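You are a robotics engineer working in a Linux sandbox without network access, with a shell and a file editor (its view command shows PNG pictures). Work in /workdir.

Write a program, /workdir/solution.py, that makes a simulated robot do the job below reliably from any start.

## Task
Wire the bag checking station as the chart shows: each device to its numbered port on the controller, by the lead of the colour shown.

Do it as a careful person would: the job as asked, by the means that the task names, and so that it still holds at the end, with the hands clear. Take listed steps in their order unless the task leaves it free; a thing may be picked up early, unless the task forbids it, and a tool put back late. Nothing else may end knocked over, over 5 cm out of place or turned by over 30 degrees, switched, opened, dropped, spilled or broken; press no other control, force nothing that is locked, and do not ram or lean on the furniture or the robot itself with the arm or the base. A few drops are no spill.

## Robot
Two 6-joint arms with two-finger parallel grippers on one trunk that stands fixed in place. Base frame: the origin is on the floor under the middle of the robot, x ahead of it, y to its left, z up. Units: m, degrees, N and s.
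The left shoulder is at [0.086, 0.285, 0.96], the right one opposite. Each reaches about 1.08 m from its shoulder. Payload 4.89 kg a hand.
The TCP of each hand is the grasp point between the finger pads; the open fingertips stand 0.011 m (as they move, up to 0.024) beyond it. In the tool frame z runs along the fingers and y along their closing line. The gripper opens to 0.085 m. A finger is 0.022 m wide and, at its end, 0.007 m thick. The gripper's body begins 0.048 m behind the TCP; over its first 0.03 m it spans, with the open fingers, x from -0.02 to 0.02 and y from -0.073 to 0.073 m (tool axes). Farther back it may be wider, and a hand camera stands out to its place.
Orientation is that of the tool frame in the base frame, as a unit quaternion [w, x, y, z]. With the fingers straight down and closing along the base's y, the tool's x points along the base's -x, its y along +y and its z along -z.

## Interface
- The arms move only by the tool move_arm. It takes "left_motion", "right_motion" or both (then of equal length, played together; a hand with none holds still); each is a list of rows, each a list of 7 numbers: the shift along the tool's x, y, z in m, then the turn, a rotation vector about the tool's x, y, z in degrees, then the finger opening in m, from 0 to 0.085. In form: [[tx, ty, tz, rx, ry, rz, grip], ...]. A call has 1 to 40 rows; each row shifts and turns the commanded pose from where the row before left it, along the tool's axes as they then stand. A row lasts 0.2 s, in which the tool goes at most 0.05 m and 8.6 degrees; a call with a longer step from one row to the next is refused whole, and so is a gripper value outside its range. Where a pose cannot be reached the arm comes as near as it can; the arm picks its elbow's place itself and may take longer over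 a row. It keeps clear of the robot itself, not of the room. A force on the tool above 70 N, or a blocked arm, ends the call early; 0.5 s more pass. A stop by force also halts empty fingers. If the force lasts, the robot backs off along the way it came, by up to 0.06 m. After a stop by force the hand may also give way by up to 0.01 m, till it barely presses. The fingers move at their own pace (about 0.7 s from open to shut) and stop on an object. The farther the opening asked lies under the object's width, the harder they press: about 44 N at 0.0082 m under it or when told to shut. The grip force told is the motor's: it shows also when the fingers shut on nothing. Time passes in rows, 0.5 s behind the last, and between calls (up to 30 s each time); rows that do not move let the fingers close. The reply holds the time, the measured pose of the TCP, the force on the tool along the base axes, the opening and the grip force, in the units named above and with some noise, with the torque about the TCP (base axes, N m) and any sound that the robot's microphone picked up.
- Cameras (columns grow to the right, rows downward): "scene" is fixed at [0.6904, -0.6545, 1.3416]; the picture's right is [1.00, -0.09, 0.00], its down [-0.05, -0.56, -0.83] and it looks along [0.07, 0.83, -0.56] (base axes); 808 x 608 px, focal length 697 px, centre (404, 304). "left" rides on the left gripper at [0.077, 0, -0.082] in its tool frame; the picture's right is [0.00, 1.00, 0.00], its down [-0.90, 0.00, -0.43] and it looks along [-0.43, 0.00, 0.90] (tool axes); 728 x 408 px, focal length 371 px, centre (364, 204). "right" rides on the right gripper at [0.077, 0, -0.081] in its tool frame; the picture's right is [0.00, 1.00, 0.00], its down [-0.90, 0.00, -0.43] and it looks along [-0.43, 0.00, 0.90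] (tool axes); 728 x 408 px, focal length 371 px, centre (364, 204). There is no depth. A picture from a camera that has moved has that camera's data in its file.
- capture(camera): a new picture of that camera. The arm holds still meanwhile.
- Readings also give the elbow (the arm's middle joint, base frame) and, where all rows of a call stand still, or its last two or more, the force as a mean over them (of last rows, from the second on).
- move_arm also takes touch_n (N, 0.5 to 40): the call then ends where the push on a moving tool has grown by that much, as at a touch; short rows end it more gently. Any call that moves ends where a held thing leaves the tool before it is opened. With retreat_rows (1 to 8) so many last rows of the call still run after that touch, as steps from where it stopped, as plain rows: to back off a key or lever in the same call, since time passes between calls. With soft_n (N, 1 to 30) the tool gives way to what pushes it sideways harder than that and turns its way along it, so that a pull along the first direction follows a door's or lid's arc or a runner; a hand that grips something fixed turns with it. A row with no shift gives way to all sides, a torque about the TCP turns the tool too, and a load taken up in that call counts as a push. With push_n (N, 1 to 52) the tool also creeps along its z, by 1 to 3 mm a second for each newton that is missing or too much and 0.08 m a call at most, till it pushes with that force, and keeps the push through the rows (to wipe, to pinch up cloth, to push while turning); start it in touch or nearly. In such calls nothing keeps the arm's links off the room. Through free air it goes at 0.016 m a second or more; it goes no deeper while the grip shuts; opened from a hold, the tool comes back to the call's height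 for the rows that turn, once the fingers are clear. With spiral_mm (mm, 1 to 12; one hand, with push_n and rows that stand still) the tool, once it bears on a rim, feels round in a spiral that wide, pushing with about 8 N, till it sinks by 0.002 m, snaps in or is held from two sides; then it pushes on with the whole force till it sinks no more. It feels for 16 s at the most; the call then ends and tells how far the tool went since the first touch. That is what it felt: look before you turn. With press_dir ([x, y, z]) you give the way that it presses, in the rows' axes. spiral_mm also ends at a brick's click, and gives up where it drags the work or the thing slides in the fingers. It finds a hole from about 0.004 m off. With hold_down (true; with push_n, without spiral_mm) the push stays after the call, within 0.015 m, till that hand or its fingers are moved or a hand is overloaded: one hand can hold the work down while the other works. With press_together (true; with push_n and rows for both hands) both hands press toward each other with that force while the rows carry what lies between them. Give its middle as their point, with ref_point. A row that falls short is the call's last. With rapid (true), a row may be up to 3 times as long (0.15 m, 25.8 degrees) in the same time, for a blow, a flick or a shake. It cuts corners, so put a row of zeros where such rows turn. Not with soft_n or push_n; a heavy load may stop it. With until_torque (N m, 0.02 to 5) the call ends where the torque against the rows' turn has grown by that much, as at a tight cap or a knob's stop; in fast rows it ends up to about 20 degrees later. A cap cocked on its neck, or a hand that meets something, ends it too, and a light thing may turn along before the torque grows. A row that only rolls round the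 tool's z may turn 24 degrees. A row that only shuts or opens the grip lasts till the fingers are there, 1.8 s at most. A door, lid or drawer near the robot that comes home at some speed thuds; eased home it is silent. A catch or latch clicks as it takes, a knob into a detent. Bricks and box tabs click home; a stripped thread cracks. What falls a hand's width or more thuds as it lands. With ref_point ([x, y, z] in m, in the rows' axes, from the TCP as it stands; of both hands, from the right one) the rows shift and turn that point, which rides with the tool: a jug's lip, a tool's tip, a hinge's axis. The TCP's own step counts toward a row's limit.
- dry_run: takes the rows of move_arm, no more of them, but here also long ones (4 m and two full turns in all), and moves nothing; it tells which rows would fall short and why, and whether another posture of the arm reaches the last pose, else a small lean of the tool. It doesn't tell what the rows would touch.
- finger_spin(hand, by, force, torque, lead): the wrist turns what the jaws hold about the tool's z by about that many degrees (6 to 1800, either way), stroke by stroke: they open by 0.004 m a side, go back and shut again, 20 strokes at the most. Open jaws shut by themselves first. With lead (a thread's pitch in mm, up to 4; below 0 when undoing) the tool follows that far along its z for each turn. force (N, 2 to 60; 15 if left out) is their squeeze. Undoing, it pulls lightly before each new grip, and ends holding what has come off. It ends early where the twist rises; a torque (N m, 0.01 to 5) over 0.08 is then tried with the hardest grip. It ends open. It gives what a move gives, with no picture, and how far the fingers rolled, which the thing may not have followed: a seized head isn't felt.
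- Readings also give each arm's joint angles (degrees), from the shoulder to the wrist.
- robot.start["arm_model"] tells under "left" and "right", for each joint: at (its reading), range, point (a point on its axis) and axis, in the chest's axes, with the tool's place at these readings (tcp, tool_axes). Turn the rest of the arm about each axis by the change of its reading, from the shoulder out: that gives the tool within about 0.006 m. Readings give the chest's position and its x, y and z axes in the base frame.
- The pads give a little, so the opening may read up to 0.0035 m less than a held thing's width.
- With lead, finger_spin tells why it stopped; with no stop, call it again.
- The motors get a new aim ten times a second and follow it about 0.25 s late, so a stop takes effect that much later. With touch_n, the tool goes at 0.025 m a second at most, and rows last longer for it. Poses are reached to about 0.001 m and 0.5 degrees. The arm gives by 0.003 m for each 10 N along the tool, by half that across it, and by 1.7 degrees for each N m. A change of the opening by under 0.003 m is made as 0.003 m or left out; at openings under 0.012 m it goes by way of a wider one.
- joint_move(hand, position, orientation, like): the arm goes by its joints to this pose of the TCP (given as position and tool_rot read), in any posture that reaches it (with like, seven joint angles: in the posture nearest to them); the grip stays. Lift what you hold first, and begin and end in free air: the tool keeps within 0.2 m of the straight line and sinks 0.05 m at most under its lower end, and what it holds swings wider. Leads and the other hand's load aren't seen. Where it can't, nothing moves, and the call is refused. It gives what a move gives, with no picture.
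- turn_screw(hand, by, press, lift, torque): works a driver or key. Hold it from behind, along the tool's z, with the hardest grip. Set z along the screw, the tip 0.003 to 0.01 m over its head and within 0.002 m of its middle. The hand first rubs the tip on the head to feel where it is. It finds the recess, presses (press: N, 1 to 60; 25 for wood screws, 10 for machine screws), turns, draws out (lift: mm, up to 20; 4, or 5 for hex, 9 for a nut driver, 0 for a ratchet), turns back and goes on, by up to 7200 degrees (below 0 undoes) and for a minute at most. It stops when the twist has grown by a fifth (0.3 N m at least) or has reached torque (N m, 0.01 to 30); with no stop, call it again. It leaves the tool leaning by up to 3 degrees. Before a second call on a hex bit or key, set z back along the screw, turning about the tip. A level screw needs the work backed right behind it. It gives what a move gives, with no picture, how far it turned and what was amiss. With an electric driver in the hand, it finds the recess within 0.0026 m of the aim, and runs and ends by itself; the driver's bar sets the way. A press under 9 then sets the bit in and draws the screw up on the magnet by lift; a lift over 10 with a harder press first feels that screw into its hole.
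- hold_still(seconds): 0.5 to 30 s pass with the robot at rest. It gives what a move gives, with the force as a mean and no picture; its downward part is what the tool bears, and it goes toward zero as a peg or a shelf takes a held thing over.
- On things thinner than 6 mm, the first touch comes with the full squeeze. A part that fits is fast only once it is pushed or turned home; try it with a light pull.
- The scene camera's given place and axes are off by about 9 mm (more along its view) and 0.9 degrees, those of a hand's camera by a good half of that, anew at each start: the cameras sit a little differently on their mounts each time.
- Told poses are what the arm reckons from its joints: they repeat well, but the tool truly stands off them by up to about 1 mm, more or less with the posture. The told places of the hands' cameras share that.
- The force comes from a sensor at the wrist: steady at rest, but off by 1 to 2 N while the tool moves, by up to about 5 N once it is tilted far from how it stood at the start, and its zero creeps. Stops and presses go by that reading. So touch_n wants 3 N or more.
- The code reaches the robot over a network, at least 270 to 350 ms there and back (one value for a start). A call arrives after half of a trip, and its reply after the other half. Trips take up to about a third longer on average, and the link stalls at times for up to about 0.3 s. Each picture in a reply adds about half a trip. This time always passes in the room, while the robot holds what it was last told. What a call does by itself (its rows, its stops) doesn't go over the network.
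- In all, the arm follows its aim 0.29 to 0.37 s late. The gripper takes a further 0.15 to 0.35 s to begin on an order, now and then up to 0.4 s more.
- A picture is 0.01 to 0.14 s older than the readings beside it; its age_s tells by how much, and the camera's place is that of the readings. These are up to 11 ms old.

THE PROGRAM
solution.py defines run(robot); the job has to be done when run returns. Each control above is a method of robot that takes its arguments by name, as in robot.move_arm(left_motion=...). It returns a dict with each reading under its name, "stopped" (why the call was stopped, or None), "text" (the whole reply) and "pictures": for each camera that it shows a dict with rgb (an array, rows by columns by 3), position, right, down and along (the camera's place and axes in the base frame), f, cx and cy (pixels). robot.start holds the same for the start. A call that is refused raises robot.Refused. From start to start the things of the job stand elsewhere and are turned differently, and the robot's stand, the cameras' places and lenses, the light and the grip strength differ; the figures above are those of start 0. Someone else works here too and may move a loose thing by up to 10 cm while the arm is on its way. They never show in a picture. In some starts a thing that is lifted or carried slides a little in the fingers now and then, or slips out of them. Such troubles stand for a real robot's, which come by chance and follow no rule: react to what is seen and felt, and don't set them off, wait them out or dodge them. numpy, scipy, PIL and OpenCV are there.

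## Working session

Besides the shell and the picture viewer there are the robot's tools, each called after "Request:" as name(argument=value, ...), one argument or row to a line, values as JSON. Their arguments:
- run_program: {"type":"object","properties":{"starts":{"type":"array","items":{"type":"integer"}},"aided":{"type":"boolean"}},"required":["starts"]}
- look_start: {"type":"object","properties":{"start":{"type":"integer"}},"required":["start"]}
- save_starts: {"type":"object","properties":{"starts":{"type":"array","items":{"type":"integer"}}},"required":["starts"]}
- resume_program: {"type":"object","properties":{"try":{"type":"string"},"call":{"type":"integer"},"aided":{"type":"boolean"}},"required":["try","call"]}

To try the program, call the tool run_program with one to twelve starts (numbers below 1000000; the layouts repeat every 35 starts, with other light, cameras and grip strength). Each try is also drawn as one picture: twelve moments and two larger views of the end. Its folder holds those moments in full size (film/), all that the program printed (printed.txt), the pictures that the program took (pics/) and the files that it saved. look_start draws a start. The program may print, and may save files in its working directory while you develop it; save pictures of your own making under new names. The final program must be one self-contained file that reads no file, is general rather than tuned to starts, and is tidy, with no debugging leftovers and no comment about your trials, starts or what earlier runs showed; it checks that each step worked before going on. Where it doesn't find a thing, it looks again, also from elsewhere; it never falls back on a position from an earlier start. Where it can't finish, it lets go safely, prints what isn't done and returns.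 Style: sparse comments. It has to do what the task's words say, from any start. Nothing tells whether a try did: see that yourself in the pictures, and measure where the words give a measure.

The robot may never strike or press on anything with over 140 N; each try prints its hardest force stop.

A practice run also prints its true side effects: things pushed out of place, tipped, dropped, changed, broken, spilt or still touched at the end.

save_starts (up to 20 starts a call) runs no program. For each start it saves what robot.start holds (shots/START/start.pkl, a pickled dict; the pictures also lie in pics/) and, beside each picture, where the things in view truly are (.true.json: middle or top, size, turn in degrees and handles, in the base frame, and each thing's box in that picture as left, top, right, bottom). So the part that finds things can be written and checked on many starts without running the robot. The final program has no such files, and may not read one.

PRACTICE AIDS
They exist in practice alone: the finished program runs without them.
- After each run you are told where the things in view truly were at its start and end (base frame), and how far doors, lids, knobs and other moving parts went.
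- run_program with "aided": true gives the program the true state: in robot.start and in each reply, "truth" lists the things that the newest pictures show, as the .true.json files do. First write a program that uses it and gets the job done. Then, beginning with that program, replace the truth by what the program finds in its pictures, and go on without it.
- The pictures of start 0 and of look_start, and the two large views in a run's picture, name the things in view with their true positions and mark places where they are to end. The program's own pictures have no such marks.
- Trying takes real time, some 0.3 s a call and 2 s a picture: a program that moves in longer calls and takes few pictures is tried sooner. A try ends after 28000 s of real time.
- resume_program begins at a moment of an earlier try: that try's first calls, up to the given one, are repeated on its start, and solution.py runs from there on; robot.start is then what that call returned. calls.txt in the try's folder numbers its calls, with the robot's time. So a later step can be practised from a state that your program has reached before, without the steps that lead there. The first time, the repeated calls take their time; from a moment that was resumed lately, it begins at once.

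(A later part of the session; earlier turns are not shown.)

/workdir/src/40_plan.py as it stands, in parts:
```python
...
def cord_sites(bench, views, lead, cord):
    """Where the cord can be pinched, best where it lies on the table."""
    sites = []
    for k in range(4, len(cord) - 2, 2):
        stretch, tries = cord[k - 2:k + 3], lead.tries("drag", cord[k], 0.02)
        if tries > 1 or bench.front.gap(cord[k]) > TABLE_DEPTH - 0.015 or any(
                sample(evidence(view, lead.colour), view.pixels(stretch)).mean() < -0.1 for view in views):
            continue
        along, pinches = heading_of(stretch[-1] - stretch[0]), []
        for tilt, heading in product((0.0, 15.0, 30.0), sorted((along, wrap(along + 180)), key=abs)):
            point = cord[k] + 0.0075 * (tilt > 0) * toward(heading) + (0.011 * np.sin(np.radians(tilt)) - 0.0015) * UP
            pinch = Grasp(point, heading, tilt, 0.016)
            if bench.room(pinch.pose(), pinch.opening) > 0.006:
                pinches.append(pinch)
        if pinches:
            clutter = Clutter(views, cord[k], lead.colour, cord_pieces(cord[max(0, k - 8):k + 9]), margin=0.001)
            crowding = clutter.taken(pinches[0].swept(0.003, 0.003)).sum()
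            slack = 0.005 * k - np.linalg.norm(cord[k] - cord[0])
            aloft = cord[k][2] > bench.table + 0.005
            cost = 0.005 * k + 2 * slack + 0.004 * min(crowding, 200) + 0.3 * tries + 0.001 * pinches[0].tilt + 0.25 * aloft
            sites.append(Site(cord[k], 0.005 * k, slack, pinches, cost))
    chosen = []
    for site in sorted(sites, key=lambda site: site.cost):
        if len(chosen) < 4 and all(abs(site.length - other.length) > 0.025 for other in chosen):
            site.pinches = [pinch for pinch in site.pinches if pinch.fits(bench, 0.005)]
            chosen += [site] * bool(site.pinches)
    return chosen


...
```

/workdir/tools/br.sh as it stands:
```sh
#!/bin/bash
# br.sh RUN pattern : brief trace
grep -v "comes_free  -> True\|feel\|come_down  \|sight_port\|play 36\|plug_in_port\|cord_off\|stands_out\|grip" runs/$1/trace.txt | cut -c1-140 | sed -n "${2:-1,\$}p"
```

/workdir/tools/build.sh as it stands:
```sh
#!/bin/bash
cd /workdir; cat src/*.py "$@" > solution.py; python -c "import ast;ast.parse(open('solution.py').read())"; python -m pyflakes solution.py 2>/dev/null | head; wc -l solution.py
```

View /workdir/view/a.png

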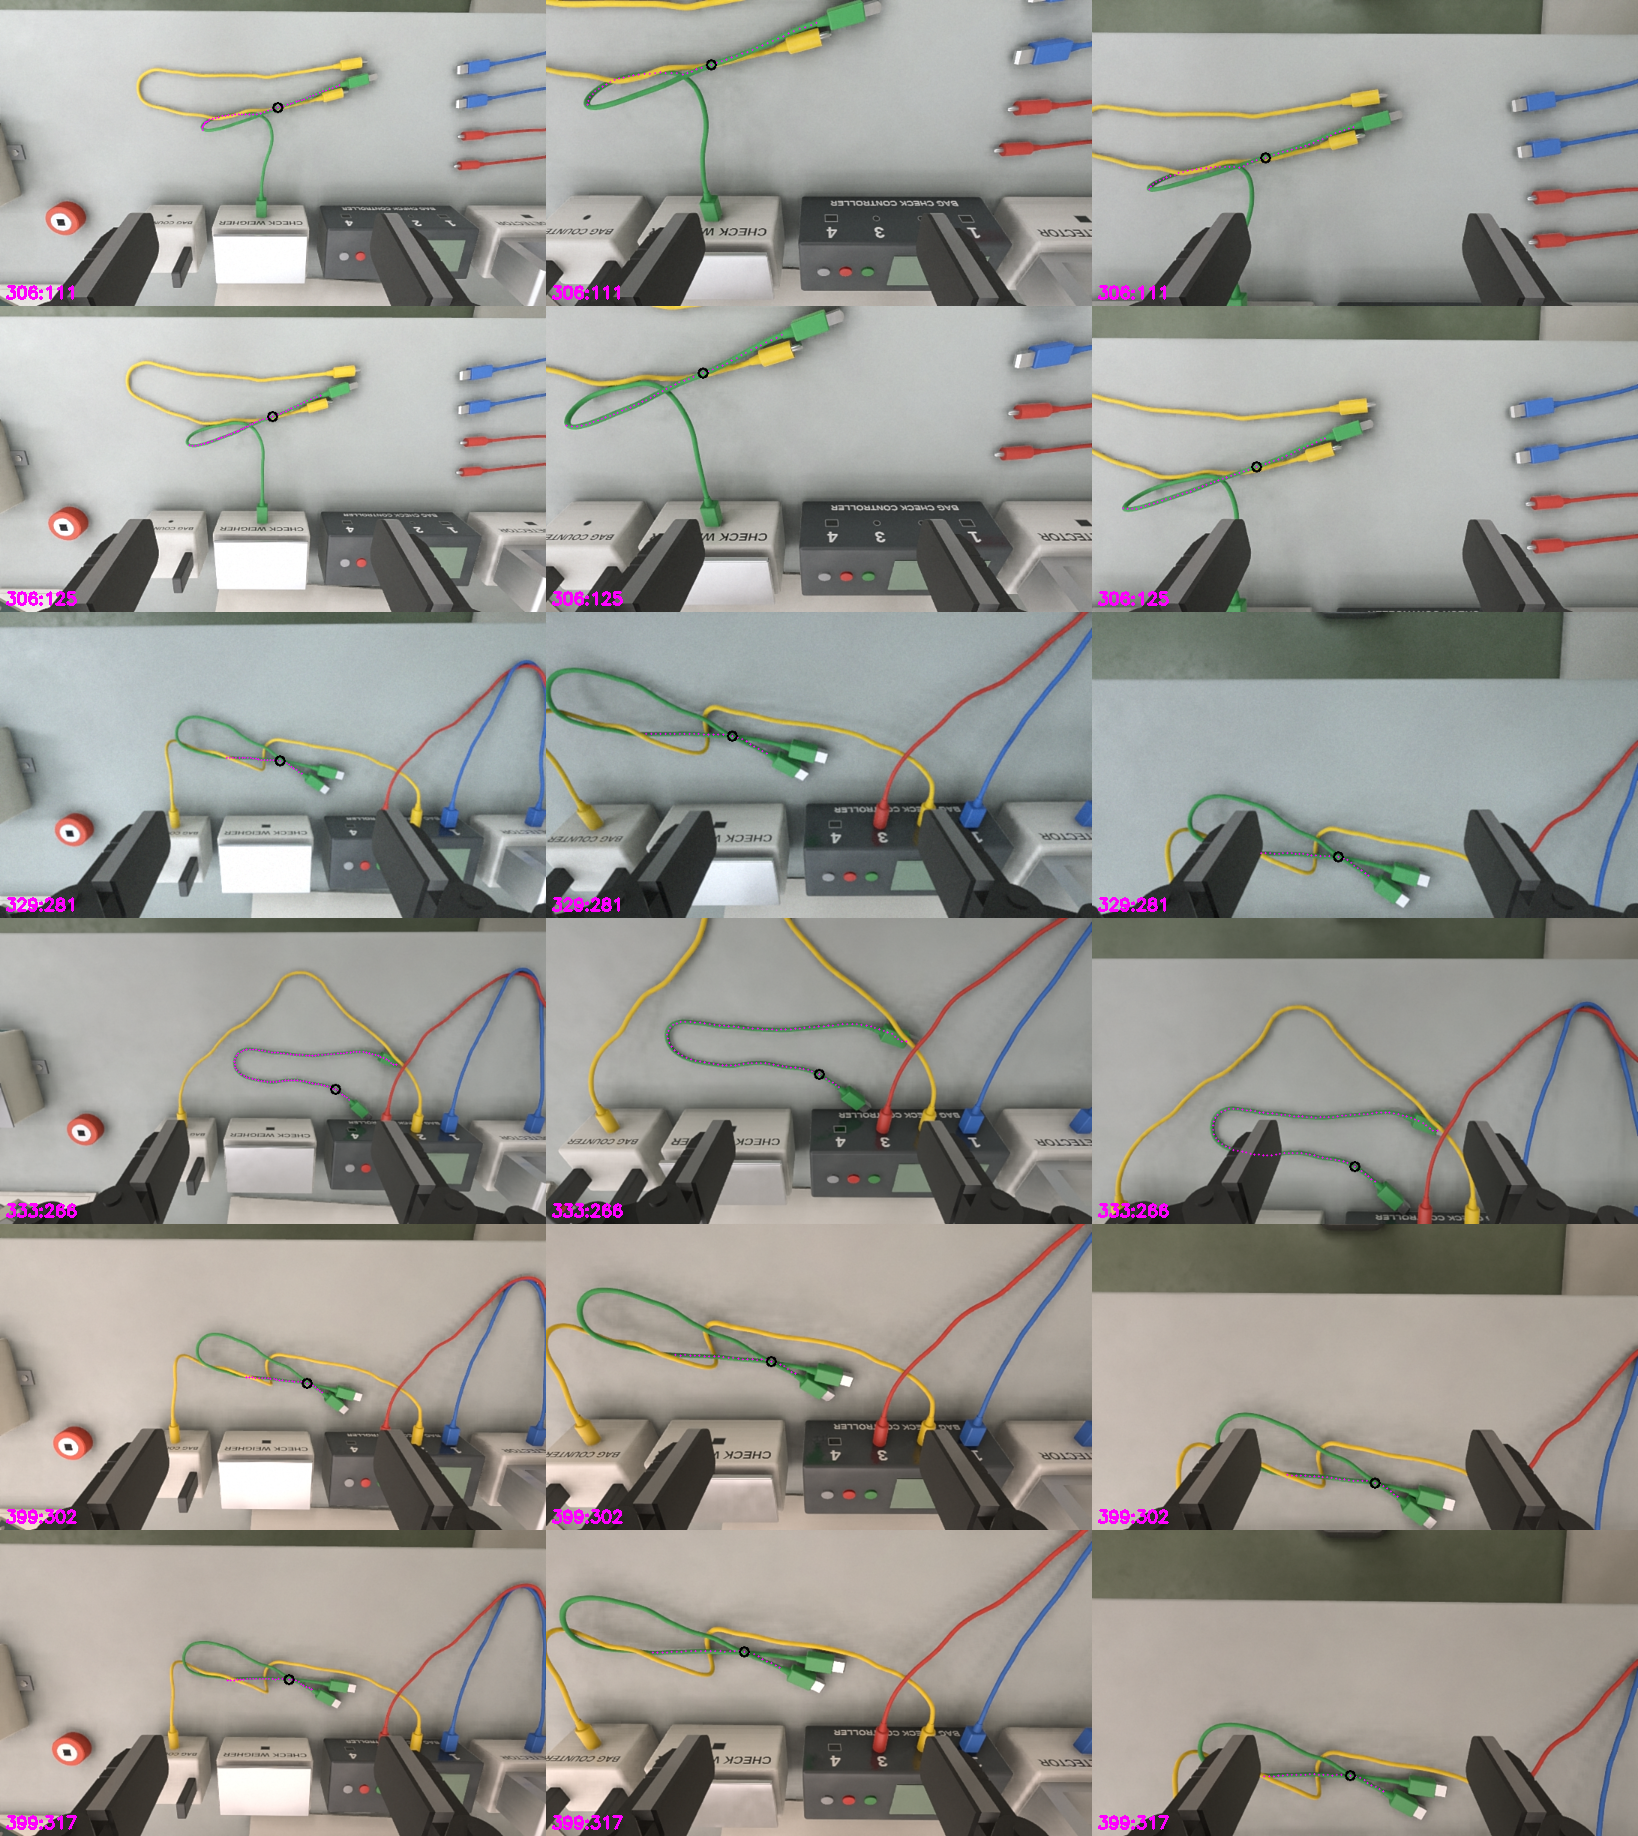

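```bash
cd /workdir && sed -i 's/aloft = cord\[k\]\[2\] > bench.table + 0.005/aloft = cord[k][2] > bench.table + 0.009/' src/40_plan.py && tools/res.sh 075_start434 0123457 3
```

```text
2065 solution.py
```

Request:
resume_program(
  try="074_start434",
  call=259,
)

```text
start 434: the program ran to its end; ended at 860 s after 100 calls; force stops 0; side effects: none; picture: runs/077_start434/film.png
truly, at the start (base frame, m): blue lead middle [0.74, 0.445, 0.743]; blue plug middle [0.661, 0.334, 0.747], turned 155.0 degrees; blue plug middle [0.704, 0.313, 0.747], turned 155.0 degrees; yellow lead middle [0.772, -0.046, 0.743]; yellow plug middle [0.68, 0.094, 0.747], turned 28.0 degrees; yellow plug middle [0.712, 0.102, 0.747], turned 25.0 degrees; red lead middle [0.83, 0.463, 0.743]; red plug middle [0.763, 0.312, 0.747], turned 164.0 degrees; red plug middle [0.81, 0.299, 0.747], turned 164.0 degrees; green lead middle [0.826, -0.031, 0.744]; green plug middle [0.818, 0.105, 0.747], turned -2.0 degrees; green plug middle [0.861, 0.102, 0.747], turned -7.0 degrees
truly, at the end (base frame, m): blue lead middle [0.782, 0.385, 0.759]; blue plug middle [0.872, 0.286, 0.778], turned -92.0 degrees; blue plug middle [0.872, 0.414, 0.778], turned -87.0 degrees; yellow lead middle [0.775, 0.052, 0.771]; yellow plug middle [0.871, 0.235, 0.778], turned -90.0 degrees; yellow plug middle [0.87, -0.134, 0.778], turned -93.0 degrees; red lead middle [0.785, 0.397, 0.764]; red plug middle [0.871, 0.185, 0.778], turned 90.0 degrees; red plug middle [0.87, 0.555, 0.779], turned -90.0 degrees; green lead middle [0.798, 0.02, 0.769]; green plug middle [0.871, 0.135, 0.778], turned 91.0 degrees; green plug middle [0.871, 0.005, 0.778], turned 90.0 degrees
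green lead: a move was stopped: stopped in row 3 (right hand): the force on the tool changed by as much as was asked; the commanded pose now lies on the row's line, as far along as the tool got
green lead: the fingers came down on something
Not done: the blue lead is not home in the controller's port 1
Not done: the blue lead is not home in its device
Not done: the yellow lead is not home in the controller's port 2
Not done: the yellow lead is not home in its device
Not done: the red lead is not home in the controller's port 3
Not done: the red lead is not home in its device
Not done: the green lead is not home in the controller's port 4
Not done: the green lead is not home in its device
```

```bash
cd /workdir && grep -v "comes_free  -> True\|sight_port" runs/077_start434/trace.txt | cut -c1-170
```

```text
  0 STEP green
  6   find_plugs  -> g(0.8420,0.1202,0.7541 h11 p-24 r15 f0.46) 
  6   plan_grasp  -> None 
  6   plan_grasp  -> None 
  6   best  -> D(s0.040 G(0.773,0.100 h45 t0 w0.016 c0) swing30 draw0.03 -> g(0.8212,0.0986,0.7541 h42 p0 r0 f0.00)) 
  8   cord_offset  -> [-0.0004, 0.0004, 0.0] 
 10   feel  -> False [0.7727 0.1002 0.8086] F[0.6, 0.0, 0.6]
 10   come_down  -> False 
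 11   grip right 0.0000 -> None (0.0037, 28.8)
 13   grip right 0.0157 -> None (0.0155, 0.1)
 15 STEP green
 21   find_plugs  -> g(0.8153,0.1167,0.7568 h17 p-32 r17 f0.41) 
 21   plan_grasp  -> None 
 21   plan_grasp  -> None 
 21   best  -> L(G(0.815,0.116 h17 t30 w0.025 c112) swing64 draw0 -> g(0.7703,0.1317,0.7568 h81 p0 r0 f0.00)) 
 23   look_again  -> g(0.8228,0.1173,0.7573 h15 p-36 r20 f0.43) 
 25   feel  -> False [0.8102 0.1132 0.7678] F[-1.1, -0.7, 0.7]
 25   come_down  -> False 
 26   grip right 0.0000 -> None (0.0164, 28.6)
 27   play 5.5 [0.8105 0.113  0.8046] [-0.6, -1.6, -2.2] None nd): the force on the tool changed by as much as was asked; the 
 27   !! lift a move was stopped: stopped in row 3 (right hand): the force on the tool changed by as much as was asked; the commanded pose now lies on the row's line, as 
 28   play 9 [0.783  0.1127 0.8059] [2.5, -0.5, -2.2] None nd): the force on the tool changed by as much as was asked; the 
 29   feel  -> True [0.7819 0.1129 0.785 ] F[0.9, -0.7, 0.2]
 30   grip right 0.0281 -> None (0.0279, 0.0)
 32 STEP green
 38   find_plugs  -> g(0.8100,0.1052,0.7536 h1 p-24 r14 f0.75) 
 38   plan_grasp  -> None 
 38   plan_grasp  -> None 
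 38   best  -> L(G(0.823,0.106 h1 t15 w0.025 c272) swing20 draw0 -> g(0.7800,0.1502,0.7536 h22 p0 r0 f0.00)) 
 40   look_again  -> g(0.8109,0.1048,0.7535 h1 p-24 r13 f0.88) 
 42   feel  -> True [0.815  0.1053 0.7832] F[-1.1, 0.0, 2.7]
 42   !! come_down the fingers came down on something
 44 STEP green
 50   find_plugs  -> g(0.8134,0.1009,0.7505 h1 p-16 r5 f0.83) 
 50   plan_grasp  -> None 
 50   plan_grasp  -> None 
 50   best  -> D(s0.040 G(0.749,0.099 h15 t0 w0.016 c0) swing-45 draw0.03 -> g(0.7914,0.1214,0.7505 h-44 p0 r0 f0.00)) 
 52   cord_offset  -> [-0.0, 0.0, 0.0] 
 54   feel  -> False [0.7491 0.0982 0.7833] F[0.8, -0.1, 0.8]
 54   come_down  -> False 
 55   grip right 0.0000 -> None (0.0037, 29.1)
 57   grip right 0.0157 -> None (0.0155, 0.1)
 59 STEP green
 65   find_plugs  -> g(0.7476,0.1655,0.7460 h36 p1 r-1 f0.81) 
 65   plan_grasp  -> None 
 65   plan_grasp  -> None 
 65   best  -> L(G(0.759,0.174 h36 t15 w0.025 c287) swing15 draw0 -> g(0.7626,0.1505,0.7460 h51 p0 r0 f0.00)) 
 67   look_again  -> g(0.7483,0.1662,0.7460 h36 p-1 r0 f1.00) 
 69   feel  -> False [0.7545 0.1706 0.7692] F[-0.2, -0.7, 0.4]
 69   come_down  -> False 
 70   grip right 0.0000 -> None (0.0161, 28.9)
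 72   grip right 0.0281 -> None (0.0279, 0.0)
 74 STEP green
 80   find_plugs  -> g(0.7634,0.1503,0.7461 h37 p1 r1 f0.81) 
 80   plan_grasp  -> G(0.762,0.149 h37 t20 w0.032 c0) 
 80 CONNECT green right g(0.7634,0.1503,0.7461 h37 p1 r1 f0.81) P(0.0050,0.7779)
 82   look_again  -> g(0.7651,0.1515,0.7461 h36 p-2 r0 f1.00) 
 82   plan_grasp  -> G(0.763,0.150 h36 t20 w0.032 c0) 
 84   feel  -> True [0.7575 0.1456 0.7653] F[0.2, -0.5, 1.0]
 84   come_down  -> True 
 86   grip right 0.0000 -> None (0.0161, 28.8)
 88   fit_held  -> g(0.8414,0.0048,0.7774 h0 p0 r0 f0.98) 
 90   feel  -> False [0.8517 0.0052 0.7984] F[-0.8, -0.2, -1.3]
 91   play 36 [0.8546 0.0058 0.7983] [-6.7, -1.1, 1.1] None 
 92   play 36 [0.8578 0.0058 0.7984] [-18.7, -1.9, 0.2] None 
 93   play 36 [0.8594 0.0061 0.7986] [-27.3, -5.0, 0.7] None 
 94   play spiral [0.8584 0.0048 0.7962] [-11.6, 0.4, -0.8] None 
 95   play 36 [0.8617 0.0047 0.7961] [-9.6, 1.2, -0.8] snap 
 96   grip right 0.0281 -> None (0.0279, 0.1)
100 END t 859.5 cpu 12.7
```

```bash
cd /workdir && tools/build.sh dev/hook.py
```

```text
2040 solution.py
```

Request:
run_program(
  starts=[469,504,539,481,516,436,449,423,432,437],
)

```text
start 469: the program ran to its end; ended at 1092 s after 461 calls; force stops 0; side effects: none; picture: runs/078_start469/film.png
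truly, at the start (base frame, m): blue lead middle [0.74, 0.445, 0.743]; blue plug middle [0.661, 0.334, 0.747], turned 155.0 degrees; blue plug middle [0.704, 0.313, 0.747], turned 155.0 degrees; yellow lead middle [0.772, -0.046, 0.743]; yellow plug middle [0.68, 0.094, 0.747], turned 28.0 degrees; yellow plug middle [0.712, 0.102, 0.747], turned 25.0 degrees; red lead middle [0.83, 0.463, 0.743]; red plug middle [0.763, 0.312, 0.747], turned 164.0 degrees; red plug middle [0.81, 0.299, 0.747], turned 164.0 degrees; green lead middle [0.826, -0.031, 0.744]; green plug middle [0.818, 0.105, 0.747], turned -2.0 degrees; green plug middle [0.861, 0.102, 0.747], turned -7.0 degrees
truly, at the end (base frame, m): blue lead middle [0.785, 0.385, 0.759]; blue plug middle [0.872, 0.285, 0.778], turned -90.0 degrees; blue plug middle [0.873, 0.415, 0.778], turned -90.0 degrees; yellow lead middle [0.781, 0.044, 0.767]; yellow plug middle [0.87, 0.234, 0.778], turned -88.0 degrees; yellow plug middle [0.87, -0.134, 0.778], turned -94.0 degrees; red lead middle [0.786, 0.398, 0.764]; red plug middle [0.87, 0.185, 0.779], turned 90.0 degrees; red plug middle [0.87, 0.555, 0.779], turned -90.0 degrees; green lead middle [0.822, 0.004, 0.784]; green plug middle [0.872, 0.005, 0.778], turned -91.0 degrees; green plug middle [0.872, 0.134, 0.778], turned -88.0 degrees; cracked wheel middle [0.771, -0.54, 0.824], turned -90.0 degrees
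green lead: the fingers came down on something
green lead: there is no room to take the plug
green lead: the fingers did not get the plug's tip by its flats

start 504: the program ran to its end; ended at 1274 s after 563 calls; force stops 0; side effects: none; picture: runs/078_start504/film.png
truly, at the start (base frame, m): blue lead middle [0.74, 0.445, 0.743]; blue plug middle [0.661, 0.334, 0.747], turned 155.0 degrees; blue plug middle [0.704, 0.313, 0.747], turned 155.0 degrees; yellow lead middle [0.772, -0.046, 0.743]; yellow plug middle [0.68, 0.094, 0.747], turned 28.0 degrees; yellow plug middle [0.712, 0.102, 0.747], turned 25.0 degrees; red lead middle [0.83, 0.463, 0.743]; red plug middle [0.763, 0.312, 0.747], turned 164.0 degrees; red plug middle [0.81, 0.299, 0.747], turned 164.0 degrees; green lead middle [0.826, -0.031, 0.744]; green plug middle [0.818, 0.105, 0.747], turned -2.0 degrees; green plug middle [0.861, 0.102, 0.747], turned -7.0 degrees
truly, at the end (base frame, m): blue lead middle [0.741, 0.353, 0.759]; blue plug middle [0.872, 0.285, 0.778], turned -90.0 degrees; blue plug middle [0.872, 0.415, 0.778], turned -90.0 degrees; yellow lead middle [0.765, 0.041, 0.773]; yellow plug middle [0.871, 0.235, 0.778], turned -90.0 degrees; yellow plug middle [0.87, -0.134, 0.778], turned -92.0 degrees; red lead middle [0.743, 0.37, 0.762]; red plug middle [0.87, 0.186, 0.778], turned -93.0 degrees; red plug middle [0.87, 0.555, 0.778], turned -89.0 degrees; green lead middle [0.774, 0.026, 0.774]; green plug middle [0.872, 0.005, 0.777], turned -91.0 degrees; green plug middle [0.872, 0.135, 0.778], turned 90.0 degrees; cracked wheel middle [0.771, -0.54, 0.824], turned -90.0 degrees
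red lead: a move was stopped: stopped in row 17 (left hand): the held thing left the tool; the commanded pose is now the measured one
blue lead: the fingers did not get the plug
green lead: the fingers did not get the plug's tip by its flats

start 539: the program ran to its end; ended at 731 s after 312 calls; force stops 0; side effects: none; picture: runs/078_start539/film.png
truly, at the start (base frame, m): blue lead middle [0.74, 0.445, 0.743]; blue plug middle [0.661, 0.334, 0.747], turned 155.0 degrees; blue plug middle [0.704, 0.313, 0.747], turned 155.0 degrees; yellow lead middle [0.772, -0.046, 0.743]; yellow plug middle [0.68, 0.094, 0.747], turned 28.0 degrees; yellow plug middle [0.712, 0.102, 0.747], turned 25.0 degrees; red lead middle [0.83, 0.463, 0.743]; red plug middle [0.763, 0.312, 0.747], turned 164.0 degrees; red plug middle [0.81, 0.299, 0.747], turned 164.0 degrees; green lead middle [0.826, -0.031, 0.744]; green plug middle [0.818, 0.105, 0.747], turned -2.0 degrees; green plug middle [0.861, 0.102, 0.747], turned -7.0 degrees
truly, at the end (base frame, m): blue lead middle [0.749, 0.35, 0.761]; blue plug middle [0.872, 0.285, 0.778], turned -90.0 degrees; blue plug middle [0.873, 0.415, 0.778], turned -90.0 degrees; yellow lead middle [0.757, 0.061, 0.764]; yellow plug middle [0.87, 0.234, 0.777], turned -89.0 degrees; yellow plug middle [0.871, -0.134, 0.778], turned -92.0 degrees; red lead middle [0.786, 0.396, 0.764]; red plug middle [0.871, 0.185, 0.778], turned 90.0 degrees; red plug middle [0.87, 0.555, 0.779], turned -90.0 degrees; green lead middle [0.747, 0.043, 0.762]; green plug middle [0.872, 0.135, 0.778], turned -90.0 degrees; green plug middle [0.872, 0.005, 0.778], turned -90.0 degrees; cracked wheel middle [0.771, -0.54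, 0.824], turned -90.0 degrees
green lead: a move was stopped: stopped in row 10 (right hand): the force on the tool changed by as much as was asked; the commanded pose now lies on the row's line, as far along as the tool got

start 481: the program ran to its end; ended at 905 s after 405 calls; force stops 0; side effects: none; picture: runs/078_start481/film.png
truly, at the start (base frame, m): blue lead middle [0.665, 0.343, 0.743]; blue plug middle [0.665, 0.206, 0.747], turned -170.0 degrees; blue plug middle [0.713, 0.214, 0.747], turned -170.0 degrees; yellow lead middle [0.712, -0.125, 0.743]; yellow plug middle [0.662, 0.032, 0.747], turned 9.0 degrees; yellow plug middle [0.709, 0.04, 0.747], turned 9.0 degrees; red lead middle [0.774, 0.39, 0.743]; red plug middle [0.764, 0.225, 0.747], turned -175.0 degrees; red plug middle [0.812, 0.229, 0.747], turned -175.0 degrees; green lead middle [0.818, -0.014, 0.743]; green plug middle [0.764, 0.112, 0.747], turned 13.0 degrees; green plug middle [0.811, 0.123, 0.747], turned 13.0 degrees
truly, at the end (base frame, m): blue lead middle [0.742, 0.26, 0.759]; blue plug middle [0.872, 0.185, 0.778], turned -90.0 degrees; blue plug middle [0.872, 0.315, 0.778], turned -90.0 degrees; yellow lead middle [0.741, -0.051, 0.755]; yellow plug middle [0.871, 0.135, 0.778], turned -90.0 degrees; yellow plug middle [0.87, -0.235, 0.779], turned -90.0 degrees; red lead middle [0.74, 0.269, 0.757]; red plug middle [0.871, 0.085, 0.778], turned -90.0 degrees; red plug middle [0.871, 0.455, 0.778], turned -90.0 degrees; green lead middle [0.75, -0.035, 0.77]; green plug middle [0.872, -0.095, 0.778], turned -91.0 degrees; green plug middle [0.873, 0.035, 0.778], turned 90.0 degrees
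yellow lead: there is no room to take the plug
yellow lead: there is no room to take the plug

start 516: the program ran to its end; ended at 931 s after 395 calls; force stops 0; side effects: none; picture: runs/078_start516/film.png
truly, at the start (base frame, m): blue lead middle [0.665, 0.343, 0.743]; blue plug middle [0.665, 0.206, 0.747], turned -170.0 degrees; blue plug middle [0.713, 0.214, 0.747], turned -170.0 degrees; yellow lead middle [0.712, -0.125, 0.743]; yellow plug middle [0.662, 0.032, 0.747], turned 9.0 degrees; yellow plug middle [0.709, 0.04, 0.747], turned 9.0 degrees; red lead middle [0.774, 0.39, 0.743]; red plug middle [0.764, 0.225, 0.747], turned -175.0 degrees; red plug middle [0.812, 0.229, 0.747], turned -175.0 degrees; green lead middle [0.818, -0.014, 0.743]; green plug middle [0.764, 0.112, 0.747], turned 13.0 degrees; green plug middle [0.811, 0.123, 0.747], turned 13.0 degrees
truly, at the end (base frame, m): blue lead middle [0.742, 0.261, 0.759]; blue plug middle [0.872, 0.185, 0.778], turned -91.0 degrees; yellow lead middle [0.74, -0.051, 0.755]; yellow plug middle [0.87, 0.135, 0.779], turned -90.0 degrees; yellow plug middle [0.87, -0.235, 0.778], turned -90.0 degrees; red lead middle [0.74, 0.268, 0.757]; red plug middle [0.871, 0.085, 0.778], turned -91.0 degrees; green lead middle [0.747, -0.03, 0.77]; green plug middle [0.872, -0.095, 0.778], turned -91.0 degrees; green plug middle [0.872, 0.035, 0.778], turned 91.0 degrees
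yellow lead: there is no room to take the plug
yellow lead: there is no room to take the plug

start 436: the program ran to its end; ended at 734 s after 308 calls; force stops 0; side effects: none; picture: runs/078_start436/film.png
truly, at the start (base frame, m): blue lead middle [0.65, 0.364, 0.743]; blue plug middle [0.69, 0.233, 0.747], turned -153.0 degrees; blue plug middle [0.732, 0.255, 0.747], turned -153.0 degrees; yellow lead middle [0.748, -0.199, 0.743]; yellow plug middle [0.688, -0.045, 0.747], turned 13.0 degrees; yellow plug middle [0.735, -0.034, 0.747], turned 13.0 degrees; red lead middle [0.771, 0.286, 0.743]; red plug middle [0.782, 0.122, 0.747], turned -168.0 degrees; red plug middle [0.829, 0.132, 0.747], turned -168.0 degrees; green lead middle [0.845, -0.169, 0.743]; green plug middle [0.789, -0.05, 0.747], turned 26.0 degrees; green plug middle [0.833, -0.03, 0.747], turned 26.0 degrees
truly, at the end (base frame, m): blue lead middle [0.742, 0.257, 0.758]; blue plug middle [0.872, 0.185, 0.778], turned -90.0 degrees; blue plug middle [0.871, 0.315, 0.778], turned -90.0 degrees; yellow lead middle [0.74, -0.05, 0.756]; yellow plug middle [0.871, 0.135, 0.778], turned -89.0 degrees; yellow plug middle [0.871, -0.235, 0.778], turned -90.0 degrees; red lead middle [0.764, 0.27, 0.764]; red plug middle [0.871, 0.455, 0.778], turned -89.0 degrees; red plug middle [0.871, 0.085, 0.778], turned -90.0 degrees; green lead middle [0.812, -0.086, 0.79]; green plug middle [0.872, -0.094, 0.779], turned -92.0 degrees; green plug middle [0.871, 0.034, 0.778], turned -86.0 degrees

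start 449: the program ran to its end; ended at 873 s after 364 calls; force stops 0; side effects: none; picture: runs/078_start449/film.png
truly, at the start (base frame, m): blue lead middle [0.746, 0.319, 0.743]; blue plug middle [0.67, 0.205, 0.747], turned 156.0 degrees; blue plug middle [0.714, 0.186, 0.747], turned 156.0 degrees; yellow lead middle [0.752, -0.107, 0.743]; yellow plug middle [0.675, 0.044, 0.747], turned 26.0 degrees; yellow plug middle [0.719, 0.047, 0.747], turned 13.0 degrees; red lead middle [0.84, 0.395, 0.744]; red plug middle [0.821, 0.238, 0.747], turned 171.0 degrees; red plug middle [0.868, 0.231, 0.747], turned 171.0 degrees; green lead middle [0.807, -0.147, 0.744]; green plug middle [0.792, -0.015, 0.747], turned -7.0 degrees; green plug middle [0.829, -0.01, 0.747], turned 2.0 degrees
truly, at the end (base frame, m): blue lead middle [0.741, 0.251, 0.756]; blue plug middle [0.872, 0.186, 0.778], turned -91.0 degrees; blue plug middle [0.872, 0.315, 0.778], turned -90.0 degrees; yellow lead middle [0.768, -0.049, 0.769]; yellow plug middle [0.871, 0.135, 0.778], turned -90.0 degrees; yellow plug middle [0.87, -0.234, 0.779], turned -92.0 degrees; red lead middle [0.77, 0.269, 0.766]; red plug middle [0.871, 0.085, 0.778], turned 89.0 degrees; red plug middle [0.871, 0.455, 0.778], turned 91.0 degrees; green lead middle [0.775, -0.081, 0.761]; green plug middle [0.872, 0.035, 0.778], turned -89.0 degrees; green plug middle [0.871, -0.096, 0.778], turned -87.0 degrees
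green lead: the fingers came down on something
green lead: the fingers came down on something

start 423: the program ran to its end; ended at 614 s after 271 calls; force stops 0; side effects: none; picture: runs/078_start423/film.png
truly, at the start (base frame, m): blue lead middle [0.614, 0.34, 0.743]; blue plug middle [0.634, 0.204, 0.747], turned -161.0 degrees; blue plug middle [0.68, 0.22, 0.747], turned -161.0 degrees; yellow lead middle [0.685, -0.136, 0.743]; yellow plug middle [0.662, 0.028, 0.747], turned -1.0 degrees; yellow plug middle [0.71, 0.027, 0.747], turned -1.0 degrees; red lead middle [0.729, 0.386, 0.743]; red plug middle [0.804, 0.239, 0.747], turned -145.0 degrees; red plug middle [0.843, 0.267, 0.747], turned -145.0 degrees; green lead middle [0.857, 0.008, 0.743]; green plug middle [0.812, 0.123, 0.747], turned 30.0 degrees; green plug middle [0.854, 0.148, 0.747], turned 30.0 degrees
truly, at the end (base frame, m): blue lead middle [0.741, 0.302, 0.759]; blue plug middle [0.872, 0.235, 0.778], turned -90.0 degrees; blue plug middle [0.872, 0.365, 0.778], turned -90.0 degrees; yellow lead middle [0.739, 0.002, 0.755]; yellow plug middle [0.871, 0.185, 0.778], turned -90.0 degrees; yellow plug middle [0.87, -0.184, 0.778], turned -93.0 degrees; red lead middle [0.768, 0.319, 0.759]; red plug middle [0.87, 0.135, 0.779], turned -90.0 degrees; green lead middle [0.825, -0.072, 0.779]; green plug middle [0.872, 0.083, 0.778], turned -85.0 degrees; green plug middle [0.871, -0.047, 0.778], turned -83.0 degrees; cracked wheel middle [0.771, -0.59, 0.824], turned -90.0 degrees

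start 432: the program ran to its end; ended at 593 s after 262 calls; force stops 0; side effects: none; picture: runs/078_start432/film.png
truly, at the start (base frame, m): blue lead middle [0.659, 0.264, 0.743]; blue plug middle [0.633, 0.13, 0.747], turned 179.0 degrees; blue plug middle [0.681, 0.129, 0.747], turned 179.0 degrees; yellow lead middle [0.641, -0.188, 0.743]; yellow plug middle [0.651, -0.023, 0.747], turned -12.0 degrees; yellow plug middle [0.698, -0.033, 0.747], turned -12.0 degrees; red lead middle [0.814, 0.323, 0.743]; red plug middle [0.759, 0.167, 0.747], turned 169.0 degrees; red plug middle [0.806, 0.158, 0.747], turned 169.0 degrees; green lead middle [0.834, -0.054, 0.743]; green plug middle [0.777, 0.069, 0.747], turned 18.0 degrees; green plug middle [0.822, 0.084, 0.747], turned 18.0 degrees
truly, at the end (base frame, m): blue lead middle [0.741, 0.253, 0.76]; blue plug middle [0.872, 0.185, 0.778], turned -90.0 degrees; blue plug middle [0.872, 0.315, 0.778], turned -90.0 degrees; yellow lead middle [0.739, -0.048, 0.756]; yellow plug middle [0.87, 0.135, 0.778], turned -90.0 degrees; yellow plug middle [0.87, -0.234, 0.778], turned -93.0 degrees; red lead middle [0.743, 0.268, 0.755]; red plug middle [0.87, 0.085, 0.778], turned -90.0 degrees; red plug middle [0.871, 0.455, 0.778], turned -89.0 degrees; green lead middle [0.827, -0.121, 0.778]; green plug middle [0.872, 0.034, 0.778], turned -87.0 degrees; green plug middle [0.872, -0.097, 0.778], turned -84.0 degrees

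start 437: the program ran to its end; ended at 669 s after 285 calls; force stops 0; side effects: none; picture: runs/078_start437/film.png
truly, at the start (base frame, m): blue lead middle [0.688, 0.257, 0.743]; blue plug middle [0.709, 0.122, 0.747], turned -161.0 degrees; blue plug middle [0.754, 0.138, 0.747], turned -161.0 degrees; yellow lead middle [0.617, -0.144, 0.74]; yellow plug middle [0.69, 0.004, 0.747], turned -35.0 degrees; yellow plug middle [0.729, -0.023, 0.747], turned -35.0 degrees; red lead middle [0.859, 0.443, 0.743]; red plug middle [0.809, 0.302, 0.747], turned 146.0 degrees; red plug middle [0.849, 0.275, 0.747], turned 146.0 degrees; green lead middle [0.845, -0.047, 0.743]; green plug middle [0.809, 0.083, 0.747], turned 9.0 degrees; green plug middle [0.856, 0.091, 0.747], turned 9.0 degrees
truly, at the end (base frame, m): blue lead middle [0.741, 0.252, 0.759]; blue plug middle [0.871, 0.185, 0.778], turned -90.0 degrees; blue plug middle [0.872, 0.315, 0.778], turned -90.0 degrees; yellow lead middle [0.74, -0.046, 0.753]; yellow plug middle [0.871, 0.135, 0.778], turned -90.0 degrees; yellow plug middle [0.87, -0.234, 0.778], turned -94.0 degrees; red lead middle [0.771, 0.272, 0.758]; red plug middle [0.87, 0.455, 0.778], turned -89.0 degrees; red plug middle [0.87, 0.085, 0.778], turned -91.0 degrees; green lead middle [0.822, -0.119, 0.776]; green plug middle [0.872, 0.034, 0.778], turned -87.0 degrees; green plug middle [0.871, -0.097, 0.778], turned -84.0 degrees; cracked wheel middle [0.771, -0.64, 0.824], turned -90.0 degrees
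```

```bash
cd /workdir && for r in runs/078_*; do echo $r $(grep stands_out $r/trace.txt | tail -8 | sed 's/.*-> //'); done; tools/br.sh 078_start504 | grep -v "look_again\|plan_grasp  -> None\|fit_held\|STEP\|pick\|play" | tail -70
```

```text
runs/078_start423 0.0007 0.0005 -0.0004 -0.0004 -0.0011 0.0006 0.0008 -0.0001
runs/078_start432 0.0005 0.0006 -0.0002 -0.0002 -0.0001 0.0001 0.0005 0.0006
runs/078_start436 0.0002 0.0007 -0.0003 -0.0004 -0.0004 0.0010 0.0004 0.0002
runs/078_start437 0.0001 -0.0003 0.0007 -0.0003 0.0003 0.0004 0.0010 0.0008
runs/078_start449 0.0006 0.0009 0.0003 -0.0001 -0.0003 0.0000 0.0008 0.0001
runs/078_start469 0.0002 0.0000 0.0000 0.0002 -0.0006 -0.0001 0.0003 0.0003
runs/078_start481 0.0014 0.0003 -0.0003 -0.0005 -0.0001 -0.0002 -0.0001 -0.0005
runs/078_start504 0.0007 -0.0000 0.0014 0.0001 0.0006 -0.0000 0.0007 0.0006
runs/078_start516 0.0014 0.0003 0.0001 0.0001 -0.0003 -0.0001 0.0007 0.0000
runs/078_start539 0.0000 -0.0007 -0.0006 0.0006 -0.0003 -0.0003 -0.0002 -0.0002
102 CONNECT yellow left y(0.6942,0.0606,0.7473 h118 p1 r0 f0.97) P(0.2352,0.7764)
105   plan_grasp  -> G(0.697,0.060 h118 t20 w0.030 c0) 
124   find_plugs  -> r(0.7638,0.3119,0.7465 h-106 p2 r0 f0.92) r(0.8100,0.2991,0.7464 h-107 p2 r0 f0.90) 
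124   best  -> L(G(0.810,0.299 h73 t0 w0.023 c12) swing-6 draw0 -> r(0.7650,0.2391,0.7464 h-113 p0 r0 f0.00)) 
139   find_plugs  -> r(0.7528,0.2818,0.7465 h-89 p-2 r0 f0.93) r(0.7646,0.2388,0.7465 h-112 p-0 r0 f0.91) 
139   plan_grasp  -> G(0.765,0.241 h-112 t20 w0.030 c0) 
139   plan_grasp  -> G(0.750,0.284 h-89 t20 w0.026 c3) 
139 CONNECT red left r(0.7646,0.2388,0.7465 h-112 p-0 r0 f0.91) P(0.5556,0.7762)
141   plan_grasp  -> G(0.766,0.241 h-112 t20 w0.030 c0) 
146   !! carry a move was stopped: stopped in row 17 (left hand): the held thing left the tool; the commanded pose is now the measured one
155   find_plugs  -> r(0.7689,0.3476,0.7465 h-102 p4 r0 f0.94) r(0.8032,0.4170,0.7464 h-45 p2 r0 f0.85) 
155   best  -> L(G(0.808,0.413 h-45 t15 w0.023 c19) swing25 draw0 -> r(0.8332,0.3720,0.7464 h-20 p0 r0 f0.00)) 
170   find_plugs  -> r(0.7702,0.3530,0.7465 h-105 p2 r0 f0.93) r(0.8347,0.3667,0.7464 h-55 p-1 r0 f0.93) 
170   plan_grasp  -> G(0.834,0.368 h-55 t20 w0.030 c0) 
170   plan_grasp  -> G(0.771,0.355 h-105 t20 w0.030 c0) 
170 CONNECT red left r(0.8347,0.3667,0.7464 h-55 p-1 r0 f0.93) P(0.5556,0.7762)
172   plan_grasp  -> G(0.833,0.368 h-55 t20 w0.030 c0) 
192   find_plugs  -> r(0.7823,0.4183,0.7465 h-99 p0 r0 f0.89) 
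192   plan_grasp  -> G(0.786,0.420 h-99 t20 w0.026 c1) 
192 CONNECT red left r(0.7823,0.4183,0.7465 h-99 p0 r0 f0.89) P(0.1851,0.7765)
194   plan_grasp  -> G(0.786,0.420 h-99 t20 w0.026 c0) 
213   find_plugs  -> b(0.7052,0.3140,0.7466 h-116 p2 r3 f0.58) b(0.6620,0.3351,0.7466 h-116 p3 r0 f0.58) 
213   best  -> L(G(0.711,0.327 h64 t15 w0.025 c74) swing28 draw0 -> b(0.7652,0.2990,0.7466 h-87 p0 r0 f0.00)) 
228   find_plugs  -> b(0.7666,0.2988,0.7464 h-89 p-1 r2 f0.88) b(0.6621,0.3353,0.7465 h-115 p3 r0 f0.57) 
228   plan_grasp  -> G(0.767,0.301 h-89 t20 w0.032 c0) 
228 CONNECT blue left b(0.7666,0.2988,0.7464 h-89 p-1 r2 f0.88) P(0.4156,0.7763)
230   plan_grasp  -> G(0.767,0.301 h-90 t20 w0.032 c0) 
259 PRESS_HOME left b(0.7666,0.2990,0.7462 h-90 p-2 r0 f1.00) P(0.4151,0.7770)
276   find_plugs  -> b(0.6639,0.3366,0.7466 h-105 p5 r-1 f0.57) 
276   best  -> L(G(0.662,0.329 h75 t0 w0.025 c295) swing9 draw0 -> b(0.6639,0.2616,0.7466 h-95 p0 r0 f0.00)) 
281   !! lift the fingers did not get the plug
292   find_plugs  -> b(0.6528,0.3354,0.7466 h-106 p5 r0 f0.74) 
292   best  -> L(G(0.653,0.335 h74 t0 w0.025 c22) swing12 draw0 -> b(0.6678,0.2754,0.7466 h-94 p0 r0 f0.00)) 
307   find_plugs  -> b(0.6682,0.2749,0.7465 h-93 p10 r0 f0.88) 
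307   plan_grasp  -> G(0.668,0.277 h-93 t20 w0.032 c0) 
307 CONNECT blue left b(0.6682,0.2749,0.7465 h-93 p10 r0 f0.88) P(0.2853,0.7764)
309   plan_grasp  -> G(0.668,0.277 h-93 t20 w0.032 c0) 
329   find_plugs  -> g(0.8748,0.1935,0.7473 h78 p-2 r-1 f0.55) g(0.8453,0.2308,0.7473 h70 p-0 r-7 f0.45) 
329   best  -> D(s0.160 G(0.815,0.023 h53 t0 w0.016 c0) swing-15 draw0.12 -> g(0.8071,0.0944,0.7473 h56 p0 r0 f0.00)) 
344   find_plugs  -> g(0.8080,0.0911,0.7474 h77 p3 r-4 f0.66) g(0.8231,0.0746,0.7475 h47 p-3 r-4 f0.53) 
344   best  -> D(s0.020 G(0.795,0.041 h71 t0 w0.016 c0) swing-60 draw0.12 -> g(0.7051,0.0965,0.7475 h-13 p0 r0 f0.00)) 
359   find_plugs  -> g(0.6866,0.1477,0.7474 h63 p3 r-0 f0.92) g(0.7108,0.1284,0.7513 h35 p1 r-26 f0.75) 
359   best  -> L(G(0.722,0.136 h35 t15 w0.025 c175) swing21 draw0 -> g(0.7408,0.1284,0.7513 h56 p0 r0 f0.00)) 
374   find_plugs  -> g(0.6892,0.1397,0.7473 h72 p3 r-0 f0.96) g(0.7467,0.1293,0.7507 h52 p-5 r-14 f0.90) 
374   best  -> L(G(0.755,0.140 h52 t15 w0.025 c368) swing1 draw0 -> g(0.7917,0.1293,0.7507 h53 p0 r0 f0.00)) 
389   find_plugs  -> g(0.6891,0.1395,0.7474 h70 p3 r-2 f0.93) g(0.7889,0.1311,0.7518 h38 p-10 r-19 f0.71) 
389   plan_grasp  -> G(0.787,0.130 h38 t20 w0.032 c0) 
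389   plan_grasp  -> G(0.688,0.138 h70 t20 w0.032 c0) 
389 CONNECT green right g(0.7889,0.1311,0.7518 h38 p-10 r-19 f0.71) P(0.0032,0.7784)
391   plan_grasp  -> G(0.787,0.130 h37 t20 w0.032 c0) 
397 HAND_OVER green g(0.7886,0.1308,0.7518 h37 p-4 r-27 f0.96) P(0.0032,0.7784)
403   !! hand_over the fingers did not get the plug's tip by its flats
413   find_plugs  -> g(0.6890,0.1395,0.7473 h70 p3 r-1 f0.94) g(0.7906,0.1280,0.7504 h35 p-2 r-24 f0.93) 
413   best  -> D(s0.020 G(0.755,0.103 h31 t0 w0.016 c0) swing30 draw0.03 -> g(0.7778,0.1009,0.7504 h65 p0 r0 f0.00)) 
428   find_plugs  -> g(0.6961,0.1187,0.7473 h72 p2 r-1 f0.97) g(0.7882,0.0952,0.7474 h47 p3 r16 f0.75) 
428   plan_grasp  -> G(0.787,0.094 h47 t20 w0.032 c0) 
428   plan_grasp  -> G(0.696,0.117 h72 t20 w0.032 c0) 
428 CONNECT green right g(0.7882,0.0952,0.7474 h47 p3 r16 f0.75) P(0.0032,0.7784)
430   plan_grasp  -> G(0.788,0.097 h45 t20 w0.032 c0) 
437 HAND_OVER green g(0.7898,0.0981,0.7477 h45 p2 r32 f0.82) P(0.0032,0.7784)
451   comes_free  -> False 
451 SHED left
454   comes_free  -> False 
474   find_plugs  -> g(0.6841,0.0984,0.7473 h91 p3 r-3 f0.79) 
474   plan_grasp  -> G(0.684,0.096 h91 t20 w0.032 c0) 
474 CONNECT green left g(0.6841,0.0984,0.7473 h91 p3 r-3 f0.79) P(0.1349,0.7765)
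477   plan_grasp  -> G(0.684,0.099 h90 t20 w0.032 c0) 
484 HAND_OVER green g(0.6844,0.1009,0.7464 h90 p4 r-2 f0.88) P(0.1349,0.7765)
520 PRESS_HOME left y(0.8718,0.2352,0.7765 h0 p0 r0 f0.00) P(0.2352,0.7765)
563 END t 1274.0 cpu 49.0
```

```bash
cd /workdir && python tools/t_steps.py 078_start504:45:999
```

```text
(no output)
```

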